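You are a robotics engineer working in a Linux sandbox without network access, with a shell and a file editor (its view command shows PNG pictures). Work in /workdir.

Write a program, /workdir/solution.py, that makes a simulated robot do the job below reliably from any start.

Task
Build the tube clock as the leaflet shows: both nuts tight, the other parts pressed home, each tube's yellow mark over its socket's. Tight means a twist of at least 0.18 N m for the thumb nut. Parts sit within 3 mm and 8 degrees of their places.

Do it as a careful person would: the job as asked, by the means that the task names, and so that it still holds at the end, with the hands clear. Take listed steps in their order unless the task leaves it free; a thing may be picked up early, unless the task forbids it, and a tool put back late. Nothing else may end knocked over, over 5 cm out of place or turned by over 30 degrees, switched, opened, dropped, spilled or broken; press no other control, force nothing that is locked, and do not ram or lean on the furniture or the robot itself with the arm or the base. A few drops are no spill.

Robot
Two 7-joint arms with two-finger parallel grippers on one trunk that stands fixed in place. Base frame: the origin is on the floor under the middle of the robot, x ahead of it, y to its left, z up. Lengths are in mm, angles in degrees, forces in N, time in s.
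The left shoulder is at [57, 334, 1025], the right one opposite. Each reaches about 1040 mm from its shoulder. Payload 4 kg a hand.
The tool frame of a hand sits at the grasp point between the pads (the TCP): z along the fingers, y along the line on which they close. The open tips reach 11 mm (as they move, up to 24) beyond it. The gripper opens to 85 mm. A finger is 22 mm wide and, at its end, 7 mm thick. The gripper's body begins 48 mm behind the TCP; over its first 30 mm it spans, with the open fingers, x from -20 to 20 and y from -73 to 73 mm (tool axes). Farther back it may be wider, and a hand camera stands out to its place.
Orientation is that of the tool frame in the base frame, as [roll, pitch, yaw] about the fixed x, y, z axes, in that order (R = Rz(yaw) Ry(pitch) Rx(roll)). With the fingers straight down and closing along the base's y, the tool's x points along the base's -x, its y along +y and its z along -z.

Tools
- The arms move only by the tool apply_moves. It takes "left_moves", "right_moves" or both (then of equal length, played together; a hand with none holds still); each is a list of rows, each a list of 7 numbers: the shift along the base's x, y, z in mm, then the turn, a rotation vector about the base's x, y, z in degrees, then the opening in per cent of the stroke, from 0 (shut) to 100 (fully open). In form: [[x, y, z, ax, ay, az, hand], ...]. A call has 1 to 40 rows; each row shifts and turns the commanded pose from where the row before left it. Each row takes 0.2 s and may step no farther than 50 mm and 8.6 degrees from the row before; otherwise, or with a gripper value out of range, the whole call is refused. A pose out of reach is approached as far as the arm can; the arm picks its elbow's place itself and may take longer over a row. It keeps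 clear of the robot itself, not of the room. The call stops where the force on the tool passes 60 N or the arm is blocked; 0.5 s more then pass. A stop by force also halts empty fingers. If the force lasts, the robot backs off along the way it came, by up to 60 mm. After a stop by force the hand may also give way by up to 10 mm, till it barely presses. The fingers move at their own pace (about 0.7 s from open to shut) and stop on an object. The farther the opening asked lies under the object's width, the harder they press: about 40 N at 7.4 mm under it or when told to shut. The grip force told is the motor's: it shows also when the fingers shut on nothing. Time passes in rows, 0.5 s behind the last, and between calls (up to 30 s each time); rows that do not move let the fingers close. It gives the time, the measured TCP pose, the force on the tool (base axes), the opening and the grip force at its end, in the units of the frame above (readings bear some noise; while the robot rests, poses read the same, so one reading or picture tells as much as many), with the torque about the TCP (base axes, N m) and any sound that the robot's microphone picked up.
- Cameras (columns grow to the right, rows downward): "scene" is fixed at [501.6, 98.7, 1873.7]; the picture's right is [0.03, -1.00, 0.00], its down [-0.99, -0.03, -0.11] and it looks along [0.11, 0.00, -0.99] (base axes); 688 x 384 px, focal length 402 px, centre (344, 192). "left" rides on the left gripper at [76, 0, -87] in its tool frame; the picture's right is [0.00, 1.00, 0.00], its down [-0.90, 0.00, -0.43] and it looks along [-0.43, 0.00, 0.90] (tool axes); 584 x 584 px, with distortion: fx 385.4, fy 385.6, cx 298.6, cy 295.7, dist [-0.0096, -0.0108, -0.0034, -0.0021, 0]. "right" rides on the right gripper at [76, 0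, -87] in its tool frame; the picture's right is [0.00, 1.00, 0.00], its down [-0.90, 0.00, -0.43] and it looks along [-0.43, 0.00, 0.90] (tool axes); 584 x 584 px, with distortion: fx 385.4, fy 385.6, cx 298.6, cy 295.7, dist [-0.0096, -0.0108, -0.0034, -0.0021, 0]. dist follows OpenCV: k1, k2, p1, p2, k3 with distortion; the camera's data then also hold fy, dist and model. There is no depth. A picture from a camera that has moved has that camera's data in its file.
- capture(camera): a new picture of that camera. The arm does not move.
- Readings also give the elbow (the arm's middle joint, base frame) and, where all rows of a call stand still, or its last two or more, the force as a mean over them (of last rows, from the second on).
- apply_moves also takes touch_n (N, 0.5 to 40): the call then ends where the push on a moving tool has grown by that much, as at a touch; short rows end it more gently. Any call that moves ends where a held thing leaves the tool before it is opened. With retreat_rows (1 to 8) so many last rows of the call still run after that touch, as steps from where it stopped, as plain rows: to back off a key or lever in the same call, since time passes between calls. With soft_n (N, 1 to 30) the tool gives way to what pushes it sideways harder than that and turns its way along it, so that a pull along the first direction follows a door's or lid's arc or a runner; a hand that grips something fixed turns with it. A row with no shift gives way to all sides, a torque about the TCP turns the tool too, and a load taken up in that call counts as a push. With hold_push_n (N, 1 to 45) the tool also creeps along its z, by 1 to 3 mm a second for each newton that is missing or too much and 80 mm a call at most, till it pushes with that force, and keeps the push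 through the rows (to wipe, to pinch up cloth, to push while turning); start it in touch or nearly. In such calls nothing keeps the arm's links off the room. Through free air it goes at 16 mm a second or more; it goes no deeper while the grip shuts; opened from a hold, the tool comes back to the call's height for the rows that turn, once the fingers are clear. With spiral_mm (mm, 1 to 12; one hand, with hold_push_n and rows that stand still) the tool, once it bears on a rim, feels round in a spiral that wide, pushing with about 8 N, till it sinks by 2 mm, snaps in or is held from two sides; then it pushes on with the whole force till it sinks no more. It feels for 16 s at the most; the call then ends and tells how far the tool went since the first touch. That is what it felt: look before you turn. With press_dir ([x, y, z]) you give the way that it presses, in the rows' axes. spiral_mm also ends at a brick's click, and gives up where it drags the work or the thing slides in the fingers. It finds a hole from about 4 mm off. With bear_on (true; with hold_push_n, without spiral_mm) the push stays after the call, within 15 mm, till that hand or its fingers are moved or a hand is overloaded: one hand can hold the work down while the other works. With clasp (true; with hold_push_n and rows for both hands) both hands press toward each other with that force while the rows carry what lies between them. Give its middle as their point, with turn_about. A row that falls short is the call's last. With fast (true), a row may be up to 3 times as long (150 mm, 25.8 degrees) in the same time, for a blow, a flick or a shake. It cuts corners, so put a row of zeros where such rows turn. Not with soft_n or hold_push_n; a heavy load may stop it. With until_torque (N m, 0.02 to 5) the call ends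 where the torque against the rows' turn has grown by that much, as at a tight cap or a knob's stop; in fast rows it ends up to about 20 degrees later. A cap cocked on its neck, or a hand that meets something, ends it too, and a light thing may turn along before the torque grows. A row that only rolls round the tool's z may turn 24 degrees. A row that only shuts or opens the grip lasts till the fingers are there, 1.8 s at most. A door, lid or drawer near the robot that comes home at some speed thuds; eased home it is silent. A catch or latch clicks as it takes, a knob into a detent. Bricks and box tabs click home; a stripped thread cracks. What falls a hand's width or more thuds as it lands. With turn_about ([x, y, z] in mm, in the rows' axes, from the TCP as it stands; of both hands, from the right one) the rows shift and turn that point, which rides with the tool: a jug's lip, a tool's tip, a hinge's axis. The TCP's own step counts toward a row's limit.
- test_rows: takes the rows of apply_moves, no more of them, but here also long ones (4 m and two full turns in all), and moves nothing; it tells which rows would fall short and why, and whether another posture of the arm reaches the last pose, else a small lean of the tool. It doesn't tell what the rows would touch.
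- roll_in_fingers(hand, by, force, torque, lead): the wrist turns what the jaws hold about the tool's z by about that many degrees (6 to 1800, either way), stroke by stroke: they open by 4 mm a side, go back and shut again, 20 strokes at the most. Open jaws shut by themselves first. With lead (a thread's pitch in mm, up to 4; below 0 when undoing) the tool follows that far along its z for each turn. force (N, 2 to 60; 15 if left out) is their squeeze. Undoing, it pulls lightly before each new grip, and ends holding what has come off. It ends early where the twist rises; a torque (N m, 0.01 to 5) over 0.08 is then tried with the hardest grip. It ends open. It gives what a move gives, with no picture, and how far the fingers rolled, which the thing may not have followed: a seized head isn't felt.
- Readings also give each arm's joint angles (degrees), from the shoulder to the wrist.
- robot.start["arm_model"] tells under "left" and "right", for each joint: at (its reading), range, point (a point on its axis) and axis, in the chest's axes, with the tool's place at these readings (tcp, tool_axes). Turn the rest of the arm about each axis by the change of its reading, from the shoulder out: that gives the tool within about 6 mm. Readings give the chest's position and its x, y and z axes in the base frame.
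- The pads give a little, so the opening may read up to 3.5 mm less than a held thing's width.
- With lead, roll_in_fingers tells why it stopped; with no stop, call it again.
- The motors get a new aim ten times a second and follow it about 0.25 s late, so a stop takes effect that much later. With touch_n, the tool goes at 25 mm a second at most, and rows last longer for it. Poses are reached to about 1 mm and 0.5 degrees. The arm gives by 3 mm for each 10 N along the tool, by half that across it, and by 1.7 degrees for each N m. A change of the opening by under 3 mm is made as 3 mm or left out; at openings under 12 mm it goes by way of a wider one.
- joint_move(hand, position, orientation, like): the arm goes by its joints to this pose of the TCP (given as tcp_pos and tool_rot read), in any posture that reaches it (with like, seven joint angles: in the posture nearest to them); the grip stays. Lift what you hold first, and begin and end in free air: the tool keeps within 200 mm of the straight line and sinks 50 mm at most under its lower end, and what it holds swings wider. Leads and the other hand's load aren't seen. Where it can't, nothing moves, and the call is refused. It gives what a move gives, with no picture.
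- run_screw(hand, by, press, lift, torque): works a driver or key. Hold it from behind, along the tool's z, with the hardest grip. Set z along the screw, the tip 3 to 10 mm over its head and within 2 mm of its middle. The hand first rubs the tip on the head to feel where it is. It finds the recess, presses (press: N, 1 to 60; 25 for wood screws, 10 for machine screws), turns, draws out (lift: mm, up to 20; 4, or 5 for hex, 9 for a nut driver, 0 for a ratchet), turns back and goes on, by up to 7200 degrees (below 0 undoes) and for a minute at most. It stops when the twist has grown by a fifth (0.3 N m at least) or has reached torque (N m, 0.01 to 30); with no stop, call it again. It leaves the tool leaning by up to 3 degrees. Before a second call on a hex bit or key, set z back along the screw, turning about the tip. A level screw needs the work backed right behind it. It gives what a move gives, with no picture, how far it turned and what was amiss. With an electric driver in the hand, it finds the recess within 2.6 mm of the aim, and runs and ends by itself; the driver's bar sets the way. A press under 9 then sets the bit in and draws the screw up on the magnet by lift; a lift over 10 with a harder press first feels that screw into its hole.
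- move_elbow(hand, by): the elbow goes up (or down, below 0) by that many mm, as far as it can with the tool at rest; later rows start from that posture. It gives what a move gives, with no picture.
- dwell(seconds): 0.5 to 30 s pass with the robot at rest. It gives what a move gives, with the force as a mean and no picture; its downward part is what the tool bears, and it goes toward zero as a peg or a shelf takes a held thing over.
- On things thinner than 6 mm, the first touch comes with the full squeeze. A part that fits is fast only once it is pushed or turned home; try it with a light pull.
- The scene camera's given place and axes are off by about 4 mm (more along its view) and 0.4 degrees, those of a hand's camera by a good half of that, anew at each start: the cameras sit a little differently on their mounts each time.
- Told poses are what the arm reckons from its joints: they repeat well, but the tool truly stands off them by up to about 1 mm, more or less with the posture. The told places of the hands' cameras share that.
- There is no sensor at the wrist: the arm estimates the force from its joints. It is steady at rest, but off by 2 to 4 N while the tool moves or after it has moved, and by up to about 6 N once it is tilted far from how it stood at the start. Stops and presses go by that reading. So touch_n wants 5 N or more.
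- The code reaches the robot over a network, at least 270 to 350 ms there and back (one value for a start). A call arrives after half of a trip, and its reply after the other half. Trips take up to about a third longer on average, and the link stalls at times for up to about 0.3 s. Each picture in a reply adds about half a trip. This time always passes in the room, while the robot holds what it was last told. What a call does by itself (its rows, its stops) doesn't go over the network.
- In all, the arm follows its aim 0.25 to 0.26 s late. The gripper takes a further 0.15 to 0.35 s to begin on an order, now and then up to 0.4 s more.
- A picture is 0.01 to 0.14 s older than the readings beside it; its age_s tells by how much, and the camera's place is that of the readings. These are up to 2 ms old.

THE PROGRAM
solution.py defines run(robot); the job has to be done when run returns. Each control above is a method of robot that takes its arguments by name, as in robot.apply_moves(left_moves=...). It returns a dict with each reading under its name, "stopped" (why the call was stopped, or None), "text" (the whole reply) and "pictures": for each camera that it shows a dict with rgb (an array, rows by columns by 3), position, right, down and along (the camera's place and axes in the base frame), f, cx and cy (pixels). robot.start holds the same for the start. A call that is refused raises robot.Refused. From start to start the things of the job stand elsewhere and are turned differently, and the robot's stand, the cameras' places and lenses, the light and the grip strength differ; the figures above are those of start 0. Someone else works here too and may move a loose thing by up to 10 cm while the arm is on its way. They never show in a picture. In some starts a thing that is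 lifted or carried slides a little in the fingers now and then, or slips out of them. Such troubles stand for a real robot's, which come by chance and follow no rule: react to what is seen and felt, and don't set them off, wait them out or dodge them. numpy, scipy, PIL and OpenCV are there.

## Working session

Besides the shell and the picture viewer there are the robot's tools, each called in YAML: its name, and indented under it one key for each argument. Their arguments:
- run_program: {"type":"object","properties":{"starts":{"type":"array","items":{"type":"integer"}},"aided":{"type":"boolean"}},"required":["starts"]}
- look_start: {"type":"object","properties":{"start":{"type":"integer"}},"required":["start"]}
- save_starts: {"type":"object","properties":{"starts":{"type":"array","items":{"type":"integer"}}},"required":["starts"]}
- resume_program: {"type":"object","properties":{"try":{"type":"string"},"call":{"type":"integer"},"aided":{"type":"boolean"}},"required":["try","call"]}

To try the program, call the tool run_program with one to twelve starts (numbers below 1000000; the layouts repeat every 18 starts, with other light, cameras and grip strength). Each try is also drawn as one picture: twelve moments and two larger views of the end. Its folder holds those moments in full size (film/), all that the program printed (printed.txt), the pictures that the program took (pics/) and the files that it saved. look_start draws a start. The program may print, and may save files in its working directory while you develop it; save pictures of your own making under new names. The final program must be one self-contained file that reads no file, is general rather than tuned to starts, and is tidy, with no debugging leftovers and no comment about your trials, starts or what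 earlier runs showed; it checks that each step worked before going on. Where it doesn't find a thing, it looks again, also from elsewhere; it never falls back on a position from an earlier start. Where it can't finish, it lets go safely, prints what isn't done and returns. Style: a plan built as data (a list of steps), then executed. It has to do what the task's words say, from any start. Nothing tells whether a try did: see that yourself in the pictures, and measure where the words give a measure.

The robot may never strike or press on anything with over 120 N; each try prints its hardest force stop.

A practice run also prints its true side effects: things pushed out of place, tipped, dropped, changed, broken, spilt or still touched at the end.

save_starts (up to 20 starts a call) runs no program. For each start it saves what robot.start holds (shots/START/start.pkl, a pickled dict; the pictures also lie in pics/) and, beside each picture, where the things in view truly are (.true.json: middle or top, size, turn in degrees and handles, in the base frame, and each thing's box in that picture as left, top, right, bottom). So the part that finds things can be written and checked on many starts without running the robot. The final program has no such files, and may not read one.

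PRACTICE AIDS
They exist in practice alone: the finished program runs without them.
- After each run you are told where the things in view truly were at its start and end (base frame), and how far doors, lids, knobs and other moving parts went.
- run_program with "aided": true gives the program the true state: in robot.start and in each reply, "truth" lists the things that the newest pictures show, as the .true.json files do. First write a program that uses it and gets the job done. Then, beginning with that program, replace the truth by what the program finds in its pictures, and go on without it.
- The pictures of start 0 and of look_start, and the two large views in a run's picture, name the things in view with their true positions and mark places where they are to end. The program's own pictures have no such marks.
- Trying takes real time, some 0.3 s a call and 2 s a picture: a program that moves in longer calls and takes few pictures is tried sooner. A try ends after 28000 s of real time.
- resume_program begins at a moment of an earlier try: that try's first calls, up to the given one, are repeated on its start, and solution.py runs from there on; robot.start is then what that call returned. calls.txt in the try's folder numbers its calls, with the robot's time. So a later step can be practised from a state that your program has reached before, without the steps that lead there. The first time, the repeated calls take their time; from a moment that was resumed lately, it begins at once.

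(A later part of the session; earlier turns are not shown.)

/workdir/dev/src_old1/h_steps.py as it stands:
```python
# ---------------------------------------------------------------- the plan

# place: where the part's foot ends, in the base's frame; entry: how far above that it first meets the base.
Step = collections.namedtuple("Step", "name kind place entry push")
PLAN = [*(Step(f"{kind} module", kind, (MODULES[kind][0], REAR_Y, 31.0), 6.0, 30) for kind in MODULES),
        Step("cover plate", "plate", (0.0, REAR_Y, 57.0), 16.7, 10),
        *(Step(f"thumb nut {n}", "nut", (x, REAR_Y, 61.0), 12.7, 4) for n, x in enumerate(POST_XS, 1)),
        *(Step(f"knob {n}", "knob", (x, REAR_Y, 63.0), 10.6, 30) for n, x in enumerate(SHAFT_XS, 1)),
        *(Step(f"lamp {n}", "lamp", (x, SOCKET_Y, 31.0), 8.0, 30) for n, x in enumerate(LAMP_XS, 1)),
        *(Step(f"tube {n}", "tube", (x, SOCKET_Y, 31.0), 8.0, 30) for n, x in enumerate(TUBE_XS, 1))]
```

```bash
cd /workdir && cat dev/src/d_fit.py dev/src/d_look.py
```

```text
# ---------------------------------------------------------------- fitting shapes to pictures

def firmness(sigmas, R=np.eye(3)):
    """The weight matrix of a pose that is known to within these spreads (mm, degrees) along the axes R."""
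    A = np.kron(np.eye(2), R[:3, :3])
    return A @ np.diag(np.asarray(sigmas, float) ** -2) @ A.T


def edge_terms(shape, T, view, reach, spacing, others=()):
    """How the shape's edges at pose T miss those in the picture: slopes, misses (pixels) and weights."""
    points, along = shape.outline(put(inv(T), view.eye), spacing)
    points, along = put(T, points), along @ T[:3, :3].T
    for other, pose in others:
        seen = ~other.blocks(put(inv(pose), points), put(inv(pose), view.eye))
        points, along = points[seen], along[seen]
    points, found, normal, weight = edge_matches(view, points, along, reach)
    uv = view.pixel(points)
    slope = np.stack([((view.pixel(points + 0.01 * e) - uv) * normal).sum(1) * 100 for e in np.eye(3)], 1)
    return np.c_[slope, np.radians(np.cross(points - T[:3, 3], slope))], ((found - uv) * normal).sum(1), weight


def fit_edges(shape, T, views, prior, reaches=(4, 3, 2, 2), spacing=1.2, others=(), anchor=None):
    """Draws the shape onto the pictures' edges. Gives the pose and the share of its edges that were met."""
    anchor, met = T if anchor is None else anchor, 0.0
    for reach in reaches:
        J, miss, weight = map(np.concatenate, zip(*(edge_terms(shape, T, v, reach, spacing, others) for v in views)))
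        if len(miss) < 12:
            return T, 0.0
        step = np.zeros(6)
        for width in (0.6, 0.4, 0.3):
            w = weight / (1 + ((miss - J @ step) / (width * reach)) ** 2) ** 2
            step = np.linalg.solve(J.T @ (J * w[:, None]) + prior, J.T @ (w * miss) - prior @ gap(anchor, T))
        T = nudged(T, step)
        met = float(np.mean((np.abs(miss - J @ step) < 0.8) * weight))
    return T, met


def edge_sweep(shape, T, view, offsets, spacing=1.5):
    """For each shift of the shape, how strong the picture's edges are along its outline."""
    points, along = shape.outline(put(inv(T), view.eye), spacing)
    points, along = put(T, points), along @ T[:3, :3].T
    seen = view.shows(view.pixel(points))
    points, along = points[seen], along[seen]
    normal = unit(view.pixel(points + 0.5 * along) - view.pixel(points))[:, ::-1] * [1, -1]
    uv = view.pixel(points + offsets[:, None])
    slope = np.linalg.norm(sample(view.smooth, uv + normal) - sample(view.smooth, uv - normal), axis=2)
    return np.sqrt(np.minimum(slope, 60)).mean(1)


# ---------------------------------------------------------------- the hand

MOUNT = frame(np.array([[0, 1, 0], [-0.9031, 0, -0.4294], [-0.4294, 0, 0.9031]]).T, (75.7, 0, -87))
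STROKE = 85.0


def tip_depth(width):
    """How far the finger tips reach beyond the TCP at this opening."""
    return np.sqrt(57.15 ** 2 - (width / 2 - 6) ** 2) - 33.1


def pads(width):
    """The two finger pads as the hand's camera sees them, in the tool frame."""
    tip, arc = tip_depth(width), np.radians(np.linspace(0, 90, 5))
    rim = [(11, tip - 37.5)] + list(zip(6.3 + 4.7 * np.cos(arc), tip - 4.7 + 4.7 * np.sin(arc)))
    solids = []
    for side in (-1, 1):
        def span(a, b):
            return sorted((side * (width / 2 + a), side * (width / 2 + b)))
        solids += [Solid([(s * x, y, z) for x, z in rim for s in (-1, 1) for y in span(*layer)], "black")
                   for layer in ((0, 1.5), (1.5, 6.55))]
        solids += [box(13.5, span(1.5, 30), (tip - 70, tip - 39), "black", False),
                   box(6.5, span(6.7, 13), (tip - 45, tip - 8), "black", False)]
    return Shape(solids)


def hand_shape(width):
    """The gripper's fingers and palm at this opening, in the tool frame."""
    tip, solids = tip_depth(width), [box(20, 38, (-80, -48), "black", False)]
    for side in (-1, 1):
        def slab(half, *corners):
            return Solid([(x, side * y, z) for x in (-half, half) for y, z in corners], "black", False)
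        y = width / 2
        solids += [slab(11.3, (y, tip), (y + 7, tip), (y, tip - 38), (y + 7, tip - 38)),
                   slab(7, (y + 7, tip - 2), (y + 13.5, tip - 8), (y + 7, tip - 42), (y + 15, tip - 42)),
                   slab(14, (y + 1, tip - 38), (y + 15, tip - 38), (y + 1, tip - 56), (y + 31, tip - 52), (y + 31, tip - 62)),
                   slab(20, (y + 1, tip - 46), (y + 12, tip - 46), (y + 14, tip - 54), (6, -84), (20, -88)),
                   slab(14, (y + 19, tip - 54), (y + 31, tip - 54), (y / 2 + 40, -98), (y / 2 + 52, -92))]
    return Shape(solids)


def find_mount(pictures, width):
    """The camera's pose in the tool frame, from the open fingers, which stay put from picture to picture."""
    views, shape, T = [View(p, MOUNT) for p in pictures], pads(width), np.eye(4)
    mean = View(dict(pictures[0], rgb=np.mean([p["rgb"] for p in pictures], 0).astype(np.uint8)), MOUNT)
    offsets = lattice(np.arange(-10, 10.1, 0.5), np.arange(-10, 10.1, 0.5), np.arange(-10, 10.1, 1.25))
    offsets = offsets @ MOUNT[:3, :3].T
    T[:3, 3] = offsets[edge_sweep(shape, T, mean, offsets).argmax()]
    T, met = fit_edges(shape, T, views, firmness([4, 4, 4, 0.1, 0.1, 0.1]), (3, 2, 2, 2), 1.0)
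    return inv(T) @ MOUNT, met

# ---------------------------------------------------------------- colours

MAT, WOOD = (62, 83, 115), (157, 117, 77)
# For each material: how often it shows a gloss, and its colours with their darkest and lightest shade.
MATERIALS = {
    "mat": (0.1, [(MAT, 0.6, 1.3), (MAT, 0.8, 1.2), (MAT, 0.25, 0.9)]),
    "wood": (0.2, [(WOOD, 0.6, 1.3), (WOOD, 0.8, 1.2), (WOOD, 0.2, 0.9), ((135, 106, 80), 0.5, 1.4)]),
    "black": (0.25, [((55, 55, 59), 0.1, 1.6)]),
    "hole": (0.1, [((70, 68, 66), 0.1, 3.0), ((75, 82, 95), 0.2, 2.0)]),
    "white": (0.1, [((233, 227, 224), 0.25, 1.6)]),
    "silver": (0.1, [((190, 190, 194), 0.3, 2.5), ((190, 190, 194), 0.08, 1.2), ((170, 155, 145), 0.3, 1.5)]),
    "mica": (0.1, [((150, 147, 145), 0.3, 1.8), ((90, 92, 98), 0.5, 1.6)]),
    "brass": (0.2, [((206, 161, 70), 0.3, 2.5)]),
    "yellow": (0.15, [((213, 166, 52), 0.2, 1.7)]),
    "orange": (0.15, [((205, 103, 33), 0.3, 1.6)]),
    "red": (0.5, [((150, 50, 48), 0.3, 1.6)]),
    "green": (0.5, [((40, 105, 68), 0.12, 1.5)]),
    "navy": (0.5, [((56, 78, 168), 0.12, 1.5)]),
    "brown": (0.2, [((101, 76, 64), 0.2, 1.6)]),
    "smoke": (0.15, [((55, 55, 59), 0.4, 1.8), ((66, 70, 80), 0.4, 1.6), ((90, 76, 62), 0.4, 1.6),
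                     ((120, 85, 62), 0.4, 2.5)]),
}
NAMES, EXPLAINED = [*MATERIALS, "ground", "mirror"], 0
BINS, LOWEST, BIN_SIZES = (30, 64, 64), np.array([2.25, -1.0, -1.3]), np.array([0.115, 0.04, 0.05])


def tones(rgb):
    """Brightness, redness and yellowness."""
    r, g, b = np.moveaxis(np.log(np.asarray(rgb, np.float32) + 10), -1, 0)
    return np.stack([g, r - g, g - b], -1)


def colour_bins(rgb):
    cell = np.clip(((tones(rgb) - LOWEST) / BIN_SIZES).astype(np.int32), 0, np.array(BINS) - 1)
    return np.ravel_multi_index(tuple(np.moveaxis(cell, -1, 0)), BINS).astype(np.int32)


def evidence_table():
    """How much each colour speaks for each material (-1 to 1) and, in further rows, for lying beside it."""
    random, odds = np.random.default_rng(0), {}
    for name, (glossy, colours) in MATERIALS.items():
        picks = random.integers(len(colours), size=60000)
        rgb, dark, light = (np.array(column, float)[picks] for column in zip(*colours))
        shade = np.exp(random.uniform(np.log(dark), np.log(light)))[:, None]
        gloss = (random.random(len(rgb)) < glossy) * np.exp(random.normal(-3.5, 1.6, len(rgb)))
        seen = 255 * ((rgb / 255) ** 2.2 * shade + gloss[:, None]) ** (1 / 2.2) + random.normal(0, 2, rgb.shape)
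        if name not in ("mat", "wood"):
            blur = np.maximum(random.uniform(-0.7, 0.45, len(rgb)), 0)[:, None]
            seen += blur * (0.85 * np.array([MAT, MAT, WOOD])[random.integers(3, size=len(rgb))] - seen)
        counts = np.bincount(colour_bins(np.clip(seen, 0, 255)), minlength=np.prod(BINS)).reshape(BINS)
        odds[name] = ndimage.gaussian_filter(counts / len(rgb), 1.0).ravel() + 2e-6
    ground, things = (odds["mat"] + odds["wood"]) / 2, np.mean([odds[name] for name in NAMES[2:-2]], 0)
    ratios = [odds[name] / (things if name in ("mat", "wood") else 0.6 * ground + 0.4 * things) for name in MATERIALS]
    table = np.tanh(np.log([*ratios, ground / things]) / 2)
    table = np.vstack([table, np.maximum(table[NAMES.index("silver")], np.minimum(table[-1], -0.1))])
    table = np.vstack([table, np.maximum(table[NAMES.index("ground")], -0.6 * table)]).astype(np.float32)
    table[:, EXPLAINED] = np.repeat([0, 0.3], len(NAMES))
    table[NAMES.index("ground"), EXPLAINED] = 0.3
    return table


EVIDENCE = evidence_table()


def colour_gain(rgb, gain):
    """The gains that give the mat and the table their known colours; the old ones if these hardly show."""
    for slack in (0.25, 0.12, 0.08):
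        seen, steps = tones(rgb * gain), []
        for known in (MAT, WOOD):
            near = (np.abs(seen - tones(known)) < (4 * slack, slack, 1.3 * slack)).all(1)
            steps += [(near.sum(), np.log(known / np.median(rgb[near] * gain, 0)))] if near.mean() > 0.03 else []
        if steps:
            gain = gain * np.exp(sum(n ** 0.5 * step for n, step in steps) / sum(n ** 0.5 for n, _ in steps))
    return gain


# ---------------------------------------------------------------- matching shapes by their colours

class Looks:
    """What a shape looks like from all sides: points with the material seen there, and a rim of ground."""

    INSIDE, RIM = 72, 32

    def __init__(self, shape):
        self.shape = shape
        self.points = np.ones((11 ** 3, 4, self.INSIDE + self.RIM), np.float32)
        self.materials = np.full((11 ** 3, self.INSIDE + self.RIM), -1, np.int32)

    def draw(self, key):
        shape, random = self.shape, np.random.default_rng(key)
        axes = axes_zy(np.array(np.unravel_index(key, (11, 11, 11))) - 5, (0.37, 0.53, 0.76))
        cell, flat = 0.6 + shape.radius / 90, shape.corners @ axes
        u, v = np.meshgrid(*(np.arange(flat[:, k].min() - 4 - cell, flat[:, k].max() + 4 + cell, cell) for k in (0, 1)))
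        origins = np.c_[u.ravel(), v.ravel(), np.full(u.size, 500.0)] @ axes.T
        order, material = np.full(u.size, np.inf), np.full(u.size, -1)
        for solid in shape.solids:
            near = np.flatnonzero(np.hypot(*((origins - solid.centre) @ axes[:, :2]).T) < solid.radius)
            depth = solid.entry(origins[near], -axes[None, :, 2]) + {"smoke": 1e3, "clear": 2e3}.get(solid.colour, 0)
            first = depth < order[near]
            order[near[first]] = depth[first]
            material[near[first]] = -1 if solid.colour == "clear" else NAMES.index(solid.colour)
        away = ndimage.distance_transform_edt(np.isinf(order).reshape(u.shape), cell)
        nearest = ndimage.distance_transform_edt((material < 0).reshape(u.shape), return_indices=True)[1]
        nearest = np.ravel_multi_index(nearest, u.shape).ravel()
        inside = np.flatnonzero(material >= 0)
        inside = inside[np.lexsort((random.random(len(inside)), material[inside]))]
        share = np.cumsum(np.bincount(material[inside])[material[inside]] ** -0.5)
        inside = inside[np.searchsorted(share, (np.arange(self.INSIDE) + 0.5) / self.INSIDE * share[-1])]
        rim = random.choice(np.flatnonzero(np.abs(away - 1.5 - cell) < 0.9 + cell / 2), self.RIM)
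        chosen = np.r_[inside, rim]
        self.points[key, :3] = (origins[chosen] - order[nearest[chosen], None] % 1e3 * axes[:, 2]).T
        self.materials[key] = np.r_[material[inside], material[nearest[rim]] + len(NAMES)]

    def scores(self, poses, views, rim=1.0):
        """How well the pictures' colours bear out the shape at each of the poses (-1 to 1); rim weighs the rim."""
        total, count = np.zeros(len(poses)), np.zeros(len(poses))
        weights = np.r_[np.ones(self.INSIDE), np.full(self.RIM, rim)].astype(np.float32)
        middles = poses[:, :3, :3] @ self.shape.centre + poses[:, :3, 3]
        for view in views:
            margin = -self.shape.radius * view.K[0, 0] / np.linalg.norm(middles - view.eye, axis=1)
            uv = view.pixel(middles)
            shown = np.flatnonzero(((uv > margin[:, None]) & (uv < view.size - margin[:, None])).all(1))
            for some in (shown[k:k + 600] for k in range(0, len(shown), 600)):
                sight = unit(np.einsum("nji,nj->ni", poses[some, :3, :3], view.eye - middles[some]))
                keys = (np.rint(sight * 5).astype(int) + 5) @ (121, 11, 1)
                for key in np.unique(keys[self.materials[keys, 0] < 0]):
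                    self.draw(key)
                lens = (view.K @ inv(view.T)[:3] @ poses[some]).astype(np.float32)
                q = lens @ self.points[keys]
                u, v = (np.clip(q[:, k] / q[:, 2] + 0.5, 0, view.size[k] - 1).astype(np.int32) for k in (0, 1))
                bins = view.bins.take(v * view.size[0] + u)
                total[some] += (EVIDENCE.take(self.materials[keys] * EVIDENCE.shape[1] + bins) * (bins >= 0)) @ weights
                count[some] += (bins >= 0) @ weights
        return total / np.maximum(count + 25, weights.sum())

    def climb(self, T, views, spread, rounds=8, size=300, rim=1.0, axes=np.eye(3)):
        """The best pose near T. The spread (mm and degrees, along the axes) is where the search begins."""
        random, best = np.random.default_rng(1), np.zeros(6)
        mean, width = np.zeros(6), np.array(spread, float)
        middle = put(T, self.shape.centre)
        for _ in range(rounds):
            steps = np.vstack([best, mean, mean + width * random.normal(size=(size, 6))])
            poses = np.tile(np.eye(4), (len(steps), 1, 1))
            poses[:, :3, :3] = Rotation.from_rotvec(steps[:, 3:] @ axes[:3, :3].T, degrees=True).as_matrix() @ T[:3, :3]
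            poses[:, :3, 3] = middle + steps[:, :3] @ axes[:3, :3].T - poses[:, :3, :3] @ self.shape.centre
            scores = self.scores(poses, views, rim)
            order = np.argsort(0.003 * ((steps / spread) ** 2).sum(1) - scores)
            best, top = steps[order[0]], steps[order[:size // 12]]
            mean, width = top.mean(0), 0.75 * top.std(0) + 0.25 * width
        return poses[order[0]], float(scores[order[0]])
```

```bash
cd /workdir && cat dev/src/e_kit.py dev/src/f_arm.py
```

```text
# ---------------------------------------------------------------- the kit
# Every part has z up and its front towards -y as it sits in the finished clock, with z = 0 at its foot.

MAT_Z, MAT_THICKNESS, BENCH = 762.0, 12.0, np.array([[430.0, 940.0], [-620.0, 700.0]])
BOARD_Z, SOCKET_Z, SOCKET_Y, REAR_Y, PLATE_SUPPORT, RACK_HOLES = 30.0, 40.2, -31.0, 26.0, 12.0, 9.0
TUBE_XS, LAMP_XS = (-102.5, -73.5, -14.5, 14.5, 73.5, 102.5), (-44.0, 44.0)
POST_XS, SHAFT_XS = (-108.0, 108.0), (-31.0, 31.0)
MODULES = {"driver": (-63.0, 17, 12, "green"), "timer": (0.0, 14, 14, "navy"), "power": (63.0, 16, 10, "red")}


def about(middle, half):
    return middle - half, middle + half


def socket_shape(x, half, radius):
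    middles = lattice(about(x, half - radius), about(SOCKET_Y, half - radius), (BOARD_Z + radius, SOCKET_Z - 0.05 - radius))
    return Solid((middles[:, None] + radius * unit(lattice(*[(-1, 0, 1)] * 3))).reshape(-1, 3), "white")


def base_shape():
    solids = [box(128, 58, (0, 28.4), "brown", False), box(122.1, 52.8, (28.4, BOARD_Z), "black", False)]
    rim = (SOCKET_Z - 0.05, SOCKET_Z)
    for x in TUBE_XS:
        solids += [socket_shape(x, 11.45, 2.4), box(about(x, 5.75), about(SOCKET_Y, 3.3), rim, "hole")]
    for x in LAMP_XS:
        solids += [socket_shape(x, 7, 1.7), lathe([(3.2, z) for z in rim], "hole", (x, SOCKET_Y))]
    for x in POST_XS:
        solids += [lathe([(6, BOARD_Z), (6, 58.3)], "brass", (x, REAR_Y), 6, phase=30),
                   lathe([(3, 58.3), (3, 74), (2, 75)], "silver", (x, REAR_Y), 16)]
    for x in SHAFT_XS:
        solids += [box(about(x, 6.2), about(REAR_Y, 6.2), (BOARD_Z, 42), "green"),
                   lathe([(4.5, 42), (4.5, 64)], "silver", (x, REAR_Y), 16),
                   lathe([(2.9, 64), (2.9, 74.2), (2.2, 74.9)], "silver", (x, REAR_Y), 16)]
    for x, length, width, colour in MODULES.values():
        solids.append(box(about(x, length + 2), about(REAR_Y, width + 2), (BOARD_Z, BOARD_Z + 0.05), colour))
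        for y in about(REAR_Y, width - 3.5):
            solids += [box(about(x, length - 2), about(y, 2.4), (BOARD_Z + 0.1, 32.2), "black"),
                       box(about(x, length - 4), about(y, 0.7), (32.2, 38.2), "brass", False)]
    return Shape(solids)


def module_shape(name, *fittings):
    _, length, width, colour = MODULES[name]
    solids = [box(length, width, (8.5, 10), colour), *fittings]
    for y in about(0, width - 3.5):
        solids += [box(length - 1.05, about(y, 3.5), (0, 8.5), "black"),
                   box(length - 3.9, about(y, 1.05), (-0.05, 0), "black")]
    return Shape(solids)


def tube_shape():
    peg = [(sx * (5.5 - cut), sy * (3 - cut), z) for sx in (-1, 1) for sy in (-1, 1)
           for cut, z in ((1.1, 0), (0, 1.8), (0, 8))]
    return Shape([Solid(peg, "black"), lathe([(10.1, 8), (10.1, 19)], "black"),
                  box(3, (-10.6, -9), (10.5, 16.5), "yellow"),
                  *(lathe([(7.9, z - 0.3), (7.9, z + 0.3)], "mica") for z in (21, 57)),
                  lathe([(8.2, 19), (8.2, 58)], "smoke", edges=False),
                  lathe([(9, 19), (9, 59), (6.5, 65), (1, 70)], "clear", sides=16, edges=False)])


def plate_shape():
    holes = [lathe([(radius, 4), (radius, 4.03)], "black", (x, 0)) for xs, radius in ((POST_XS, 3.5), (SHAFT_XS, 5.15))
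             for x in xs]
    return Shape([box(122, 24, (0, 4), "brass"), *holes])


SHAPES = {
    "driver": module_shape("driver", box((-14.4, 3.7), 3.5, (10, 12.2), "black"), box((9.5, 14.5), 6, (10, 15.3), "white")),
    "timer": module_shape("timer", lathe([(7.5, 10), (7.5, 13.8)], "silver", (-4, 0)),
                          box((7, 11), 4, (10, 12), "black")),
    "power": module_shape("power", box((-12.5, -1.7), 5.4, (10, 16), "yellow"),
                          lathe([(4.9, 10), (4.9, 21.1), (4.3, 21.7)], "black", (8, 0))),
    "plate": plate_shape(),
    "nut": Shape([lathe([(7, 0), (7, 5)], "mirror"), lathe([(12.8, 5), (12.8, 15)], "mirror"),
                  lathe([(3.15, -0.05), (3.15, 0)], "hole"), lathe([(3.15, 15), (3.15, 15.05)], "hole")]),
    "knob": Shape([lathe([(11, 0), (9.95, 15.5), (8.5, 17)], "black"), lathe([(7.6, 17), (7.6, 17.2)], "yellow"),
                   lathe([(3, -0.05), (3, 0)], "black")]),
    "lamp": Shape([lathe([(2.2, 0), (3, 1.2), (3, 8)], "black", sides=16), lathe([(5.7, 8), (5.7, 22)], "black"),
                   lathe([(5.5, 22), (5.5, 49.7), (4.5, 51.6), (3, 53.8)], "orange")]),
    "tube": tube_shape(),
    "rack": Shape([box(95.8, 15.3, (0, 13), "black")]),
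}
LOOKS = {kind: Looks(shape) for kind, shape in SHAPES.items()}
BASE = base_shape()

# ---------------------------------------------------------------- the arms

UPPER_ARM, FOREARM, WRIST_TO_TCP, SWIVEL = 420.8, 314.3, 309.5, 35.0
ROW_MM, ROW_DEGREES, ROWS_A_CALL = 45.0, 8.0, 40


class Trouble(Exception):
    """A step didn't go as it should."""


def signed_angle(a, b, axis):
    return np.degrees(np.arctan2((np.cross(a, b) * axis).sum(-1), (a * b).sum(-1)))


def between(A, B, step=ROW_MM, winding=0):
    """Poses from A (left out) to B: the tool's z swings the short way, and its roll makes so many more turns."""
    axis = np.cross(A[:3, 2], B[:3, 2])
    axis = axis if np.linalg.norm(axis) > 1e-6 else A[:3, 0]
    swing = angle(A[:3, 2], B[:3, 2])
    roll = signed_angle((turn(axis, swing) @ A)[:3, 0], B[:3, 0], B[:3, 2]) + 360 * winding
    way = B[:3, 3] - A[:3, 3]
    n = int(np.ceil(max(1, np.linalg.norm(way) / step, np.hypot(swing, roll) / ROW_DEGREES)))
    return [frame((turn(axis, s * swing) @ A @ turn("z", s * roll))[:3, :3], A[:3, 3] + s * way)
            for s in np.arange(1, n + 1) / n]


class Arm:
    """One arm with its gripper and camera. Its poses are in the frame that both arms share."""

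    def __init__(self, robot, name):
        self.robot, self.name, self.side = robot, name, 1 if name == "left" else -1
        model = robot.start["arm_model"][name]
        self.shoulder = np.array(robot.start["chest position"]) + [*model["point"][0][:2], 0]
        self.limits = np.array(model["range"])
        self.mount, self.opening = MOUNT, STROKE
        self.part, self.grasp, self.held, self.gain, self.snapped = None, None, 0.0, np.ones(3), False
        self.read(robot.start)
        self.pose = self.measured

    def read(self, reply):
        def value(key):
            return np.array(reply[f"{self.name}_{key}"], float)
        self.measured = frame(Rotation.from_euler("xyz", value("tool_rot"), degrees=True).as_matrix(), value("tcp_pos"))
        self.width, self.force, self.joints = float(value("width")), value("contact_force"), value("joint angles")
        self.elbow, self.stopped, self.text = value("elbow"), reply["stopped"], reply["text"]
        self.snapped |= any("snap" in line for line in self.text.splitlines() if line.startswith("heard"))

    def call(self, control, **arguments):
        try:
            self.read(getattr(self.robot, control)(**arguments))
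        except self.robot.Refused as refusal:
            raise Trouble(f"the {self.name} arm refused a move: {refusal}") from refusal

    def elbow_circle(self, poses):
        """The wrist's place, the middle and radius of the elbow's circle, and the circle's up and out."""
        wrist = poses[..., :3, 3] - WRIST_TO_TCP * poses[..., :3, 2]
        span = np.linalg.norm(wrist - self.shoulder, axis=-1, keepdims=True)
        ahead = (wrist - self.shoulder) / span
        foot = (UPPER_ARM ** 2 - FOREARM ** 2 + span ** 2) / (2 * span)
        up = unit(UP - ahead[..., 2:] * ahead)
        radius = np.sqrt(np.maximum(UPPER_ARM ** 2 - foot ** 2, 1))
        return wrist, self.shoulder + foot * ahead, radius, up, self.side * np.cross(up, ahead)

    @property
    def swivel(self):
        _, middle, _, up, out = self.elbow_circle(self.measured)
        return float(np.degrees(np.arctan2((self.elbow - middle) @ out, (self.elbow - middle) @ up)))

    def posture(self, poses, swivel=SWIVEL):
        """The joint angles for these poses, and the reach (mm) that is left."""
        wrist, middle, radius, up, out = self.elbow_circle(poses)
        elbow = middle + radius * (np.cos(np.radians(swivel)) * up + np.sin(np.radians(swivel)) * out)
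        links = [UP, unit(elbow - self.shoulder), unit(wrist - elbow), poses[..., :3, 2]]
        hinges = [np.array([0, 1.0, 0])] + [unit(np.cross(a, b)) for a, b in zip(links, links[1:])]
        hinges.append(-poses[..., :3, 1])
        joints = []
        for k, link in enumerate(links):
            joints.append(signed_angle(hinges[k], hinges[k + 1], link) * (self.side if k else -self.side))
            if k < 3:
                joints.append(signed_angle(link, links[k + 1], hinges[k + 1]))
        return np.stack(joints, -1), UPPER_ARM + FOREARM - np.linalg.norm(wrist - self.shoulder, axis=-1)

    def strain(self, poses, caution=1):
        """How awkward these poses are for the arm: 0 at ease, inf if out of reach."""
        joints, spare = self.posture(poses)
        room = np.minimum(joints - self.limits[:, 0], self.limits[:, 1] - joints)
        least = np.minimum(np.minimum(room[..., :6].min(-1), joints[..., 5] - 8), spare)
        strain = np.maximum(1 - least / (30 * caution), 0) + 2 * np.maximum(1 - room[..., 6] / (30 * caution), 0)
        return np.where(least < 7, np.inf, strain)

    def within_reach(self, T):
        """The pose, drawn towards the shoulder if it lies too far out."""
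        way = self.shoulder - put(T, (0, 0, -WRIST_TO_TCP))
        return shift(*unit(way) * max(np.linalg.norm(way) + 7 - UPPER_ARM - FOREARM, 0)) @ T

    def wound(self, A, B, step=ROW_MM):
        """The poses from A to B, rolling the way that keeps the last joint off its stops."""
        def worst(poses):
            rolls = np.unwrap(self.posture(np.array([A, *poses]))[0][:, 6], period=360)
            return np.abs(rolls - 360 * np.round((rolls[0] - self.joints[6]) / 360))[-1]
        return min((between(A, B, step, winding) for winding in (0, -1, 1)), key=worst)

    def rows(self, poses):
        return [[*map(float, gap(A, B)), self.opening / STROKE * 100] for A, B in zip([self.pose, *poses], poses)]

    def follow(self, poses, **options):
        """Moves through the poses; tells whether the tool got to the last one."""
        for first in range(0, len(poses), ROWS_A_CALL):
            some = poses[first:first + ROWS_A_CALL]
            self.call("apply_moves", **{self.name + "_moves": self.rows(some)}, **options)
            miss = gap(self.measured, some[-1])
            if self.stopped or "out of reach" in self.text or np.linalg.norm(miss[:3]) > 6:
                self.pose = self.measured
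                return False
            self.pose = some[-1]
        return True

    def go(self, goal, step=ROW_MM, **options):
        return self.follow(between(self.pose, goal, step), **options)

    def stay(self, rows=1, **options):
        self.follow([self.pose] * rows, **options)
        if options:
            self.pose = self.measured

    def grip(self, opening):
        self.opening = float(np.clip(opening, 0, STROKE))
        self.stay()

    def command(self, control, **arguments):
        self.call(control, hand=self.name, **arguments)
        self.pose = self.measured

    def picture(self):
        return self.robot.capture(camera=self.name)["pictures"][self.name]

    def view(self, picture):
        view = View(picture)
        view.tool = view.told @ inv(MOUNT)
        view.T = view.tool @ self.mount
        view.free = ~view.covered(hand_shape(self.width), view.tool)
        floor = view.on_level(lattice(*[np.arange(4, n, 8) for n in view.size[::-1]])[:, ::-1], MAT_Z)
        bench = view.free[4::8, 4::8].ravel() & (np.abs(floor[:, :2] - (750, 0)) < (200, 650)).all(1)
        if bench.sum() > 300:
            self.gain = colour_gain(view.smooth[4::8, 4::8].reshape(-1, 3)[bench], self.gain)
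        view.colours = colour_bins(view.smooth * self.gain)
        view.colours[[0, -1]] = view.colours[:, [0, -1]] = -1
        view.bins = np.where(view.free, view.colours, -1)
        return view

    def look(self):
        view = self.view(self.picture())
        self.pose = view.tool
        return view
```

```bash
cd /workdir && cat dev/src/g_find.py dev/src/h_steps.py dev/src/i_world.py
```

```text
# ---------------------------------------------------------------- finding things

CELL = 2.0
COUNTS = {"base": 1, "plate": 1, "rack": 2, "lamp": 2, "tube": 6, "driver": 1, "power": 1, "timer": 1, "nut": 2, "knob": 2}
KEY_COLOURS = {"base": ["white"], "plate": ["brass"], "rack": ["black"], "lamp": ["orange"], "tube": ["black"],
               "driver": ["green"], "power": ["red", "yellow"], "timer": ["navy"], "nut": ["silver"],
               "knob": ["black", "yellow"]}
SPIN_STEPS = {"driver": 180, "power": 180, "timer": 90, "tube": 15, "base": 180}


def attitudes(kind):
    """The ways in which a thing of this kind can lie, as poses."""
    upright, flipped, on_side = np.eye(4), turn("x", 180), turn("x", 90)
    if kind in MODULES:
        ways = [(upright, 20), (flipped, 20), (turn("x", 100), 20), (turn("x", -100), 20), (turn("y", 90), 30), (turn("y", -90), 30)]
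        ways += [(turn(axis, lean), 30) for axis in "xy" for lean in (-32, 32)]
    elif kind == "tube":
        ways = [(on_side @ turn("z", roll), 12) for roll in (90, 180, 270)] + [(turn("x", lean), 12) for lean in (76, 104)]
    elif kind in ("nut", "knob"):
        ways = [(upright, 360), (flipped, 360), (turn("x", 28), 45), (turn("x", 56), 30), (on_side, 30)]
    elif kind == "lamp":
        ways = [(upright, 360), (on_side, 15)]
    else:
        ways = [(upright, 6)]
    return np.array([turn("z", yaw) @ way for way, step in ways for yaw in range(0, 360, step)])


class Bench:
    """The work top: the mat, and a map of the heights of all that stands on it."""

    def __init__(self, views):
        self.grid = np.stack(np.meshgrid(*(np.arange(*span, CELL) for span in BENCH), indexing="ij"), -1)
        blue = ndimage.binary_opening(self.evidence(views, "mat", MAT_Z) > 0.2, iterations=4)
        patches = ndimage.label(blue)[0]
        blue &= np.bincount(patches.ravel())[patches] > 500
        if not blue.any():
            raise Trouble("the mat isn't in view")
        corners = cv2.boxPoints(cv2.minAreaRect(self.grid[blue].astype(np.float32)))
        self.mat = Solid([(*corner, z) for corner in corners for z in (MAT_Z - MAT_THICKNESS, MAT_Z)], "mat")
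        self.on_table = self.grid[..., 0] > corners[:, 0].min() - 12
        self.ground = self.with_things(np.full(blue.shape, MAT_Z - MAT_THICKNESS), [(Shape([self.mat]), np.eye(4))])

    def lookups(self, views, material, z):
        """For each view and cell, how much the colour seen at height z speaks for the material (nan if unseen)."""
        points = np.dstack([self.grid, np.broadcast_to(z, self.grid.shape[:2])])
        for view in views:
            u, v = np.moveaxis(np.clip(view.pixel(points) + 0.5, 0, np.array(view.size) - 1).astype(int), -1, 0)
            yield np.where(view.bins[v, u] >= 0, EVIDENCE[NAMES.index(material)][view.bins[v, u]], np.nan)

    def evidence(self, views, material, z):
        seen = np.array(list(self.lookups(views, material, z)))
        return np.nansum(seen, 0) / np.maximum(np.isfinite(seen).sum(0), 1)

    def cells(self, points):
        index = np.rint((points[..., :2] - BENCH[:, 0]) / CELL).astype(int)
        return tuple(np.moveaxis(np.clip(index, 0, np.array(self.grid.shape[:2]) - 1), -1, 0))

    def with_things(self, heights, things):
        """The map of heights with these shapes standing in it."""
        heights = heights.copy()
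        for shape, T in things:
            for solid in shape.solids:
                (i0, i1), (j0, j1) = self.cells(np.array([put(T, solid.points).min(0), put(T, solid.points).max(0)]))
                patch = heights[i0:i1 + 1, j0:j1 + 1]
                above = np.c_[self.grid[i0:i1 + 1, j0:j1 + 1].reshape(-1, 2), np.full(patch.size, 2000.0)]
                np.maximum(patch, 2000 - solid.entry(put(inv(T), above), -T[None, 2, :3]).reshape(patch.shape), out=patch)
        return heights

    def footprint(self, things, margin):
        taken = self.with_things(np.zeros(self.ground.shape), things) > 0
        return ndimage.distance_transform_edt(~taken, CELL) <= margin if taken.any() else taken

    def occupied(self, views):
        """The cells that show something other than the mat or the table."""
        return (self.evidence(views, "ground", self.ground + 9) < 0) & self.on_table

    def clutter(self, views, things):
        """The likely heights of the things that aren't known: what is left when all lines of sight to the ground are cut away."""
        heights = np.where(sum(np.isfinite(seen) for seen in self.lookups(views, "ground", self.ground)), 0, 110.0)
        views = [copy.copy(view) for view in views]
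        for view in views:
            known = np.any([view.covered(shape, T) for shape, T in things], 0)
            view.bins = np.where(cv2.dilate(known.astype(np.uint8), np.ones((7, 7))) > 0, -1, view.colours)
            view.bins[~view.free] = -1
        solid = self.on_table.copy()
        for rise in range(4, 110, 6):
            seen = np.array(list(self.lookups(views, "ground", self.ground + rise)))
            against = ndimage.uniform_filter(np.nan_to_num(seen, nan=-0.3), (1, 3, 3)).max(0)
            solid &= ndimage.binary_opening((against < 0.2) & np.isfinite(seen).any(0), iterations=2)
            heights[solid] = rise + 3
        return self.ground + heights * self.on_table

    def around(self, point, radius):
        return (np.linalg.norm(self.grid - point[:2], axis=2) < radius) & self.on_table

    def candidates(self, kind, views, where, rest, count):
        """The likeliest poses of things of this kind that lie in the cells 'where' on the heights 'rest'."""
        shape, turns = SHAPES[kind], attitudes(kind)
        keyed = np.max([self.evidence(views, material, rest + 9) for material in KEY_COLOURS[kind]], 0) > 0.2
        where = where & (ndimage.distance_transform_edt(~keyed, CELL) < 0.7 * shape.radius - 5)
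        step = 2 if shape.radius < 50 else 4
        places = self.grid[::step, ::step][where[::step, ::step]]
        if not len(places):
            return []
        poses = np.tile(turns[:, None], (1, len(places), 1, 1))
        for R, trial in zip(turns, poses):
            trial[:, :2, 3] = places - put(R, shape.centre)[:2]
            under = put(R, shape.hull)
            trial[:, 2, 3] = (rest[self.cells(trial[:, None, :3, 3] + under)] - under[:, 2]).max(1)
        scores, found = np.array([LOOKS[kind].scores(trial, views, 1.5) for trial in poses]), []
        while len(found) < count and scores.max() > 0.1:
            near = np.linalg.norm(places - places[scores.max(0).argmax()], axis=1) < min(0.8 * shape.radius, 25)
            here, fits = np.where(near, scores, -1), []
            while len(fits) < 3 and here.max() > max(0.1, scores.max() - 0.15):
                a, k = np.unravel_index(here.argmax(), here.shape)
                T = settle(kind, poses[a, k], views, 3, 15 if shape.radius < 25 else 8)
                fits.append((T, merit(kind, T, views) - self.oddness(kind, T, rest)))
                here[turns[:, :3, 2] @ turns[a, :3, 2] > 0.9] = -1
            found.append(max(fits, key=lambda fit: fit[1]))
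            scores[:, near] = -1
        return sorted(found, key=lambda fit: -fit[1])

    def oddness(self, kind, T, rest):
        """What speaks against a pose: that it floats or is sunk, or isn't upright."""
        under = put(T, SHAPES[kind].hull)
        floating = abs((under[:, 2] - rest[self.cells(under)]).min())
        return np.clip(0.03 * (floating - 2), 0, 0.15) + 0.05 * (kind != "tube" and T[2, 2] < 0.97)

    def search(self, kind, views, where, rest, count):
        """Leads to so many things of this kind and to some runners-up, each a pose and how sure it is."""
        found = []
        for T, sureness in self.candidates(kind, views, where, rest, 2 * count + 8):
            if all(np.linalg.norm(middle(kind, T) - middle(kind, P)) > 0.55 * SHAPES[kind].radius for P, _ in found):
                if len(found) < count and sureness > 0.6:
                    explain(views, SHAPES[kind], T)
                found.append((T, sureness))
        return found


def middle(kind, T):
    return put(T, SHAPES[kind].centre)


def showing(views, shape, T):
    return [view for view in views if view.shows(view.pixel(put(T, shape.hull))).mean() > 0.25]


def best_spin(kind, T, views, rim=1.0):
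    """Of the poses that differ from T by a turn about the part's own z, the one that the colours bear out best."""
    spins = np.array([T @ turn("z", spin) for spin in range(0, 360, SPIN_STEPS.get(kind, 360))])
    return spins[(LOOKS[kind].scores(spins, views, rim) + 0.01 * (np.arange(len(spins)) == 0)).argmax()]


def settle(kind, T, views, mm, degrees):
    """The pose of a lying thing that is known to within about so many mm and degrees."""
    big, views = SHAPES[kind].radius > 50, showing(views, SHAPES[kind], T)
    if not views:
        return T
    spread = np.array([mm, mm, mm, 0.2, 0.2, degrees / 3] if big else [mm, mm, mm, degrees, degrees, degrees])
    T, _ = LOOKS[kind].climb(T, views, spread)
    T, _ = LOOKS[kind].climb(best_spin(kind, T, views), views, spread / 2, rounds=4)
    return fit_edges(SHAPES[kind], T, views, firmness(spread / 2), (4, 3, 2, 2), 1.5 if big else 1.0)[0]


def merit(kind, T, views):
    """How well the pictures' colours and edges bear out a thing at this pose."""
    views = showing(views, SHAPES[kind], T)
    if not views:
        return -1.0
    _, miss, weight = map(np.concatenate, zip(*(edge_terms(SHAPES[kind], T, view, 2, 1.5) for view in views)))
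    return LOOKS[kind].scores(T[None], views, 2.5)[0] + 0.5 * ((np.abs(miss) < 1) * weight).sum() / (len(miss) + 10)


def explain(views, shape, T):
    """Marks the pixels that a known thing accounts for, so that they speak for nothing else."""
    for colour in {solid.colour for solid in shape.solids} - {"clear"}:
        piece = Shape([solid for solid in shape.solids if solid.colour == colour])
        for view in (view for view in views if view.shows(view.pixel(put(T, piece.corners))).any()):
            mask = cv2.dilate(view.covered(piece, T).astype(np.uint8), np.ones((3, 3))) > 0
            mask[mask] = (EVIDENCE[NAMES.index(colour)][view.bins[mask]] > 0) & (view.bins[mask] >= 0)
            view.bins[mask] = EXPLAINED
# ---------------------------------------------------------------- the plan

# fit: how the part is fixed; place: where its foot ends, in the base's frame;
# entry: how far above that it meets the base if it is off centre; catch: how far above that if it is not.
Step = collections.namedtuple("Step", "name kind fit place entry catch")
PLAN = [*(Step(f"{kind} module", kind, "press", (MODULES[kind][0], REAR_Y, 32.2), 6.0, 1.8) for kind in MODULES),
        Step("cover plate", "plate", "lay", (0.0, REAR_Y, 58.3), 16.7, 0.0),
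        *(Step(f"thumb nut {n}", "nut", "screw", (x, REAR_Y, 62.3), 12.7, 6.0) for n, x in enumerate(POST_XS, 1)),
        *(Step(f"knob {n}", "knob", "press", (x, REAR_Y, 64.2), 10.7, 2.5) for n, x in enumerate(SHAFT_XS, 1)),
        *(Step(f"lamp {n}", "lamp", "press", (x, SOCKET_Y, 32.2), 8.0, 2.0) for n, x in enumerate(LAMP_XS, 1)),
        *(Step(f"tube {n}", "tube", "press", (x, SOCKET_Y, 32.2), 8.0, 2.0) for n, x in enumerate(TUBE_XS, 1))]

# ---------------------------------------------------------------- what is known of the bench

class Thing:
    def __init__(self, kind, pose, sureness=1.0):
        self.kind, self.pose, self.sureness = kind, pose, sureness

    @property
    def shape(self):
        return SHAPES[self.kind]


class World:
    """Where the base, the seated parts and the loose things are."""

    def __init__(self):
        self.bench, self.base, self.clutter = None, None, None
        self.loose, self.seated = [], {}
        self.rebuild()

    def rebuild(self):
        """Makes the shape of the base with the parts that sit in it."""
        parts = [solid.moved(shift(*step.place) @ spin, step.fit == "press")
                 for step, spin in self.seated.items() for solid in SHAPES[step.kind].solids]
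        SHAPES["base"] = Shape(BASE.solids + parts)
        LOOKS["base"] = Looks(SHAPES["base"])

    def things(self, but=None):
        return [(thing.shape, thing.pose) for thing in (self.base, *self.loose) if thing is not but]

    def seat(self, step):
        return self.base.pose @ shift(*step.place)

    def room(self, but=None, step=None):
        """The free space, leaving out one loose thing, or what a step's part is to cover."""
        known = self.bench.with_things(self.bench.ground, self.things(but))
        if step:
            seat = self.seat(step)
            known = np.minimum(known, np.where(self.bench.footprint([(SHAPES[step.kind], seat)], 0), seat[2, 3], np.inf))
        return Room(known, self.clutter)

    def rest(self, kind):
        """The heights that a thing of this kind may lie on."""
        if kind in ("base", "rack", "plate"):
            return self.bench.ground + (PLATE_SUPPORT if kind == "plate" else 0)
        under = [(thing.shape, shift(z=-RACK_HOLES * (kind == "lamp" and thing.kind == "rack")) @ thing.pose)
                 for thing in (self.base, *self.loose) if thing.kind in ("base", "plate", "rack")]
        return ndimage.grey_opening(self.bench.with_things(self.bench.ground, under), 8)

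    def rested(self, kind, T, views):
        """The pose drawn onto the ground, if the thing lies flat on level ground."""
        shape = SHAPES[kind]
        under = self.rest(kind)[self.bench.cells(put(T, shape.centre + 0.7 * (shape.hull - shape.centre)))]
        axis = T[:3, 2] * (1, 1, 0) if kind == "tube" else UP * np.sign(T[2, 2])
        slant = 20 if kind in ROUND else -1 if kind in MODULES and T[2, 2] < 0 else 7
        if np.ptp(under) > 1 or angle(T[:3, 2], axis) > slant or abs(put(T, shape.hull)[:, 2].min() - under[0]) > 4:
            return T
        level = turn(np.cross(T[:3, 2], axis), angle(T[:3, 2], axis))
        flat = shift(*middle(kind, T)) @ level @ shift(*-middle(kind, T)) @ T
        flat[2, 3] += under[0] - put(flat, shape.corners)[:, 2].min()
        spin = np.outer(*[np.r_[0, 0, 0, flat[:3, 2]]] * 2)
        prior = np.linalg.inv(np.diag([9, 9, 0.1, 0.1, 0.1, 16]) + 25 * spin)
        return fit_edges(shape, flat, views, prior, (5, 4, 3, 2, 2), 1.0)[0]

    def take_stock(self, views, wanted):
        """Finds the base and so many loose things of each kind in pictures of the whole bench."""
        bench = self.bench = self.bench or Bench(views)
        near, self.loose = bench.footprint([(Shape([bench.mat]), np.eye(4))], 130) & bench.on_table, []
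        for kind, count in wanted.items():
            occupied, bulky = bench.occupied(views), SHAPES[kind].radius > 50
            where = near & ndimage.binary_dilation(occupied, iterations=3)
            if not bulky:
                deep = ndimage.distance_transform_edt(ndimage.binary_closing(occupied), CELL) > 21
                where = near & (ndimage.distance_transform_edt(~deep, CELL) > 10)
            leads = bench.search(kind, views, where, self.rest(kind), count)[:count] if count else []
            if kind == "base" and not (leads and leads[0][1] > 0.5):
                raise Trouble("the clock's base isn't in view")
            found = [Thing(kind, T, sureness) for T, sureness in leads if sureness > 0.45]
            if kind == "base":
                self.base = found[0]
            else:
                self.loose += found
            for thing in found:
                thing.pose = self.facing(kind, thing.pose)
                explain(views, thing.shape, thing.pose)
                if kind in ("base", "plate"):
                    near &= ~bench.footprint([(thing.shape, thing.pose)], 2)
        self.clutter = bench.clutter(views, self.things())

    def locate(self, thing, views, radius):
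        """Looks for a loose thing within the radius of where it was; tells how sure the find is."""
        kind, views = thing.kind, [copy.copy(view) for view in views]
        for view in views:
            view.bins = view.bins.copy()
        for shape, T in self.things(thing):
            explain(views, shape, T)
        T = settle(kind, thing.pose, views, 2.5, 8)
        fits = [(T, merit(kind, T, views) - self.bench.oddness(kind, T, self.rest(kind)) + 0.03)]
        where = self.bench.around(middle(kind, thing.pose), radius)
        fits += self.bench.candidates(kind, views, where, self.rest(kind), 1 if radius < 20 else 6)
        others = [middle(kind, other.pose) for other in self.loose if other.kind == kind and other is not thing]
        fits = [fit for fit in fits if all(np.linalg.norm(middle(kind, fit[0]) - p) > 14 for p in others)] or fits
        T = self.rested(kind, max(fits, key=lambda fit: fit[1])[0], views)
        return self.facing(kind, T), merit(kind, T, views[-1:])

    def facing(self, kind, T):
        """The pose; for the plate, whose ends are alike, the one that is nearer to its pose in the clock."""
        return T @ turn("z", 180 * (kind == "plate" and T[:3, 0] @ self.base.pose[:3, 0] < 0))
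```

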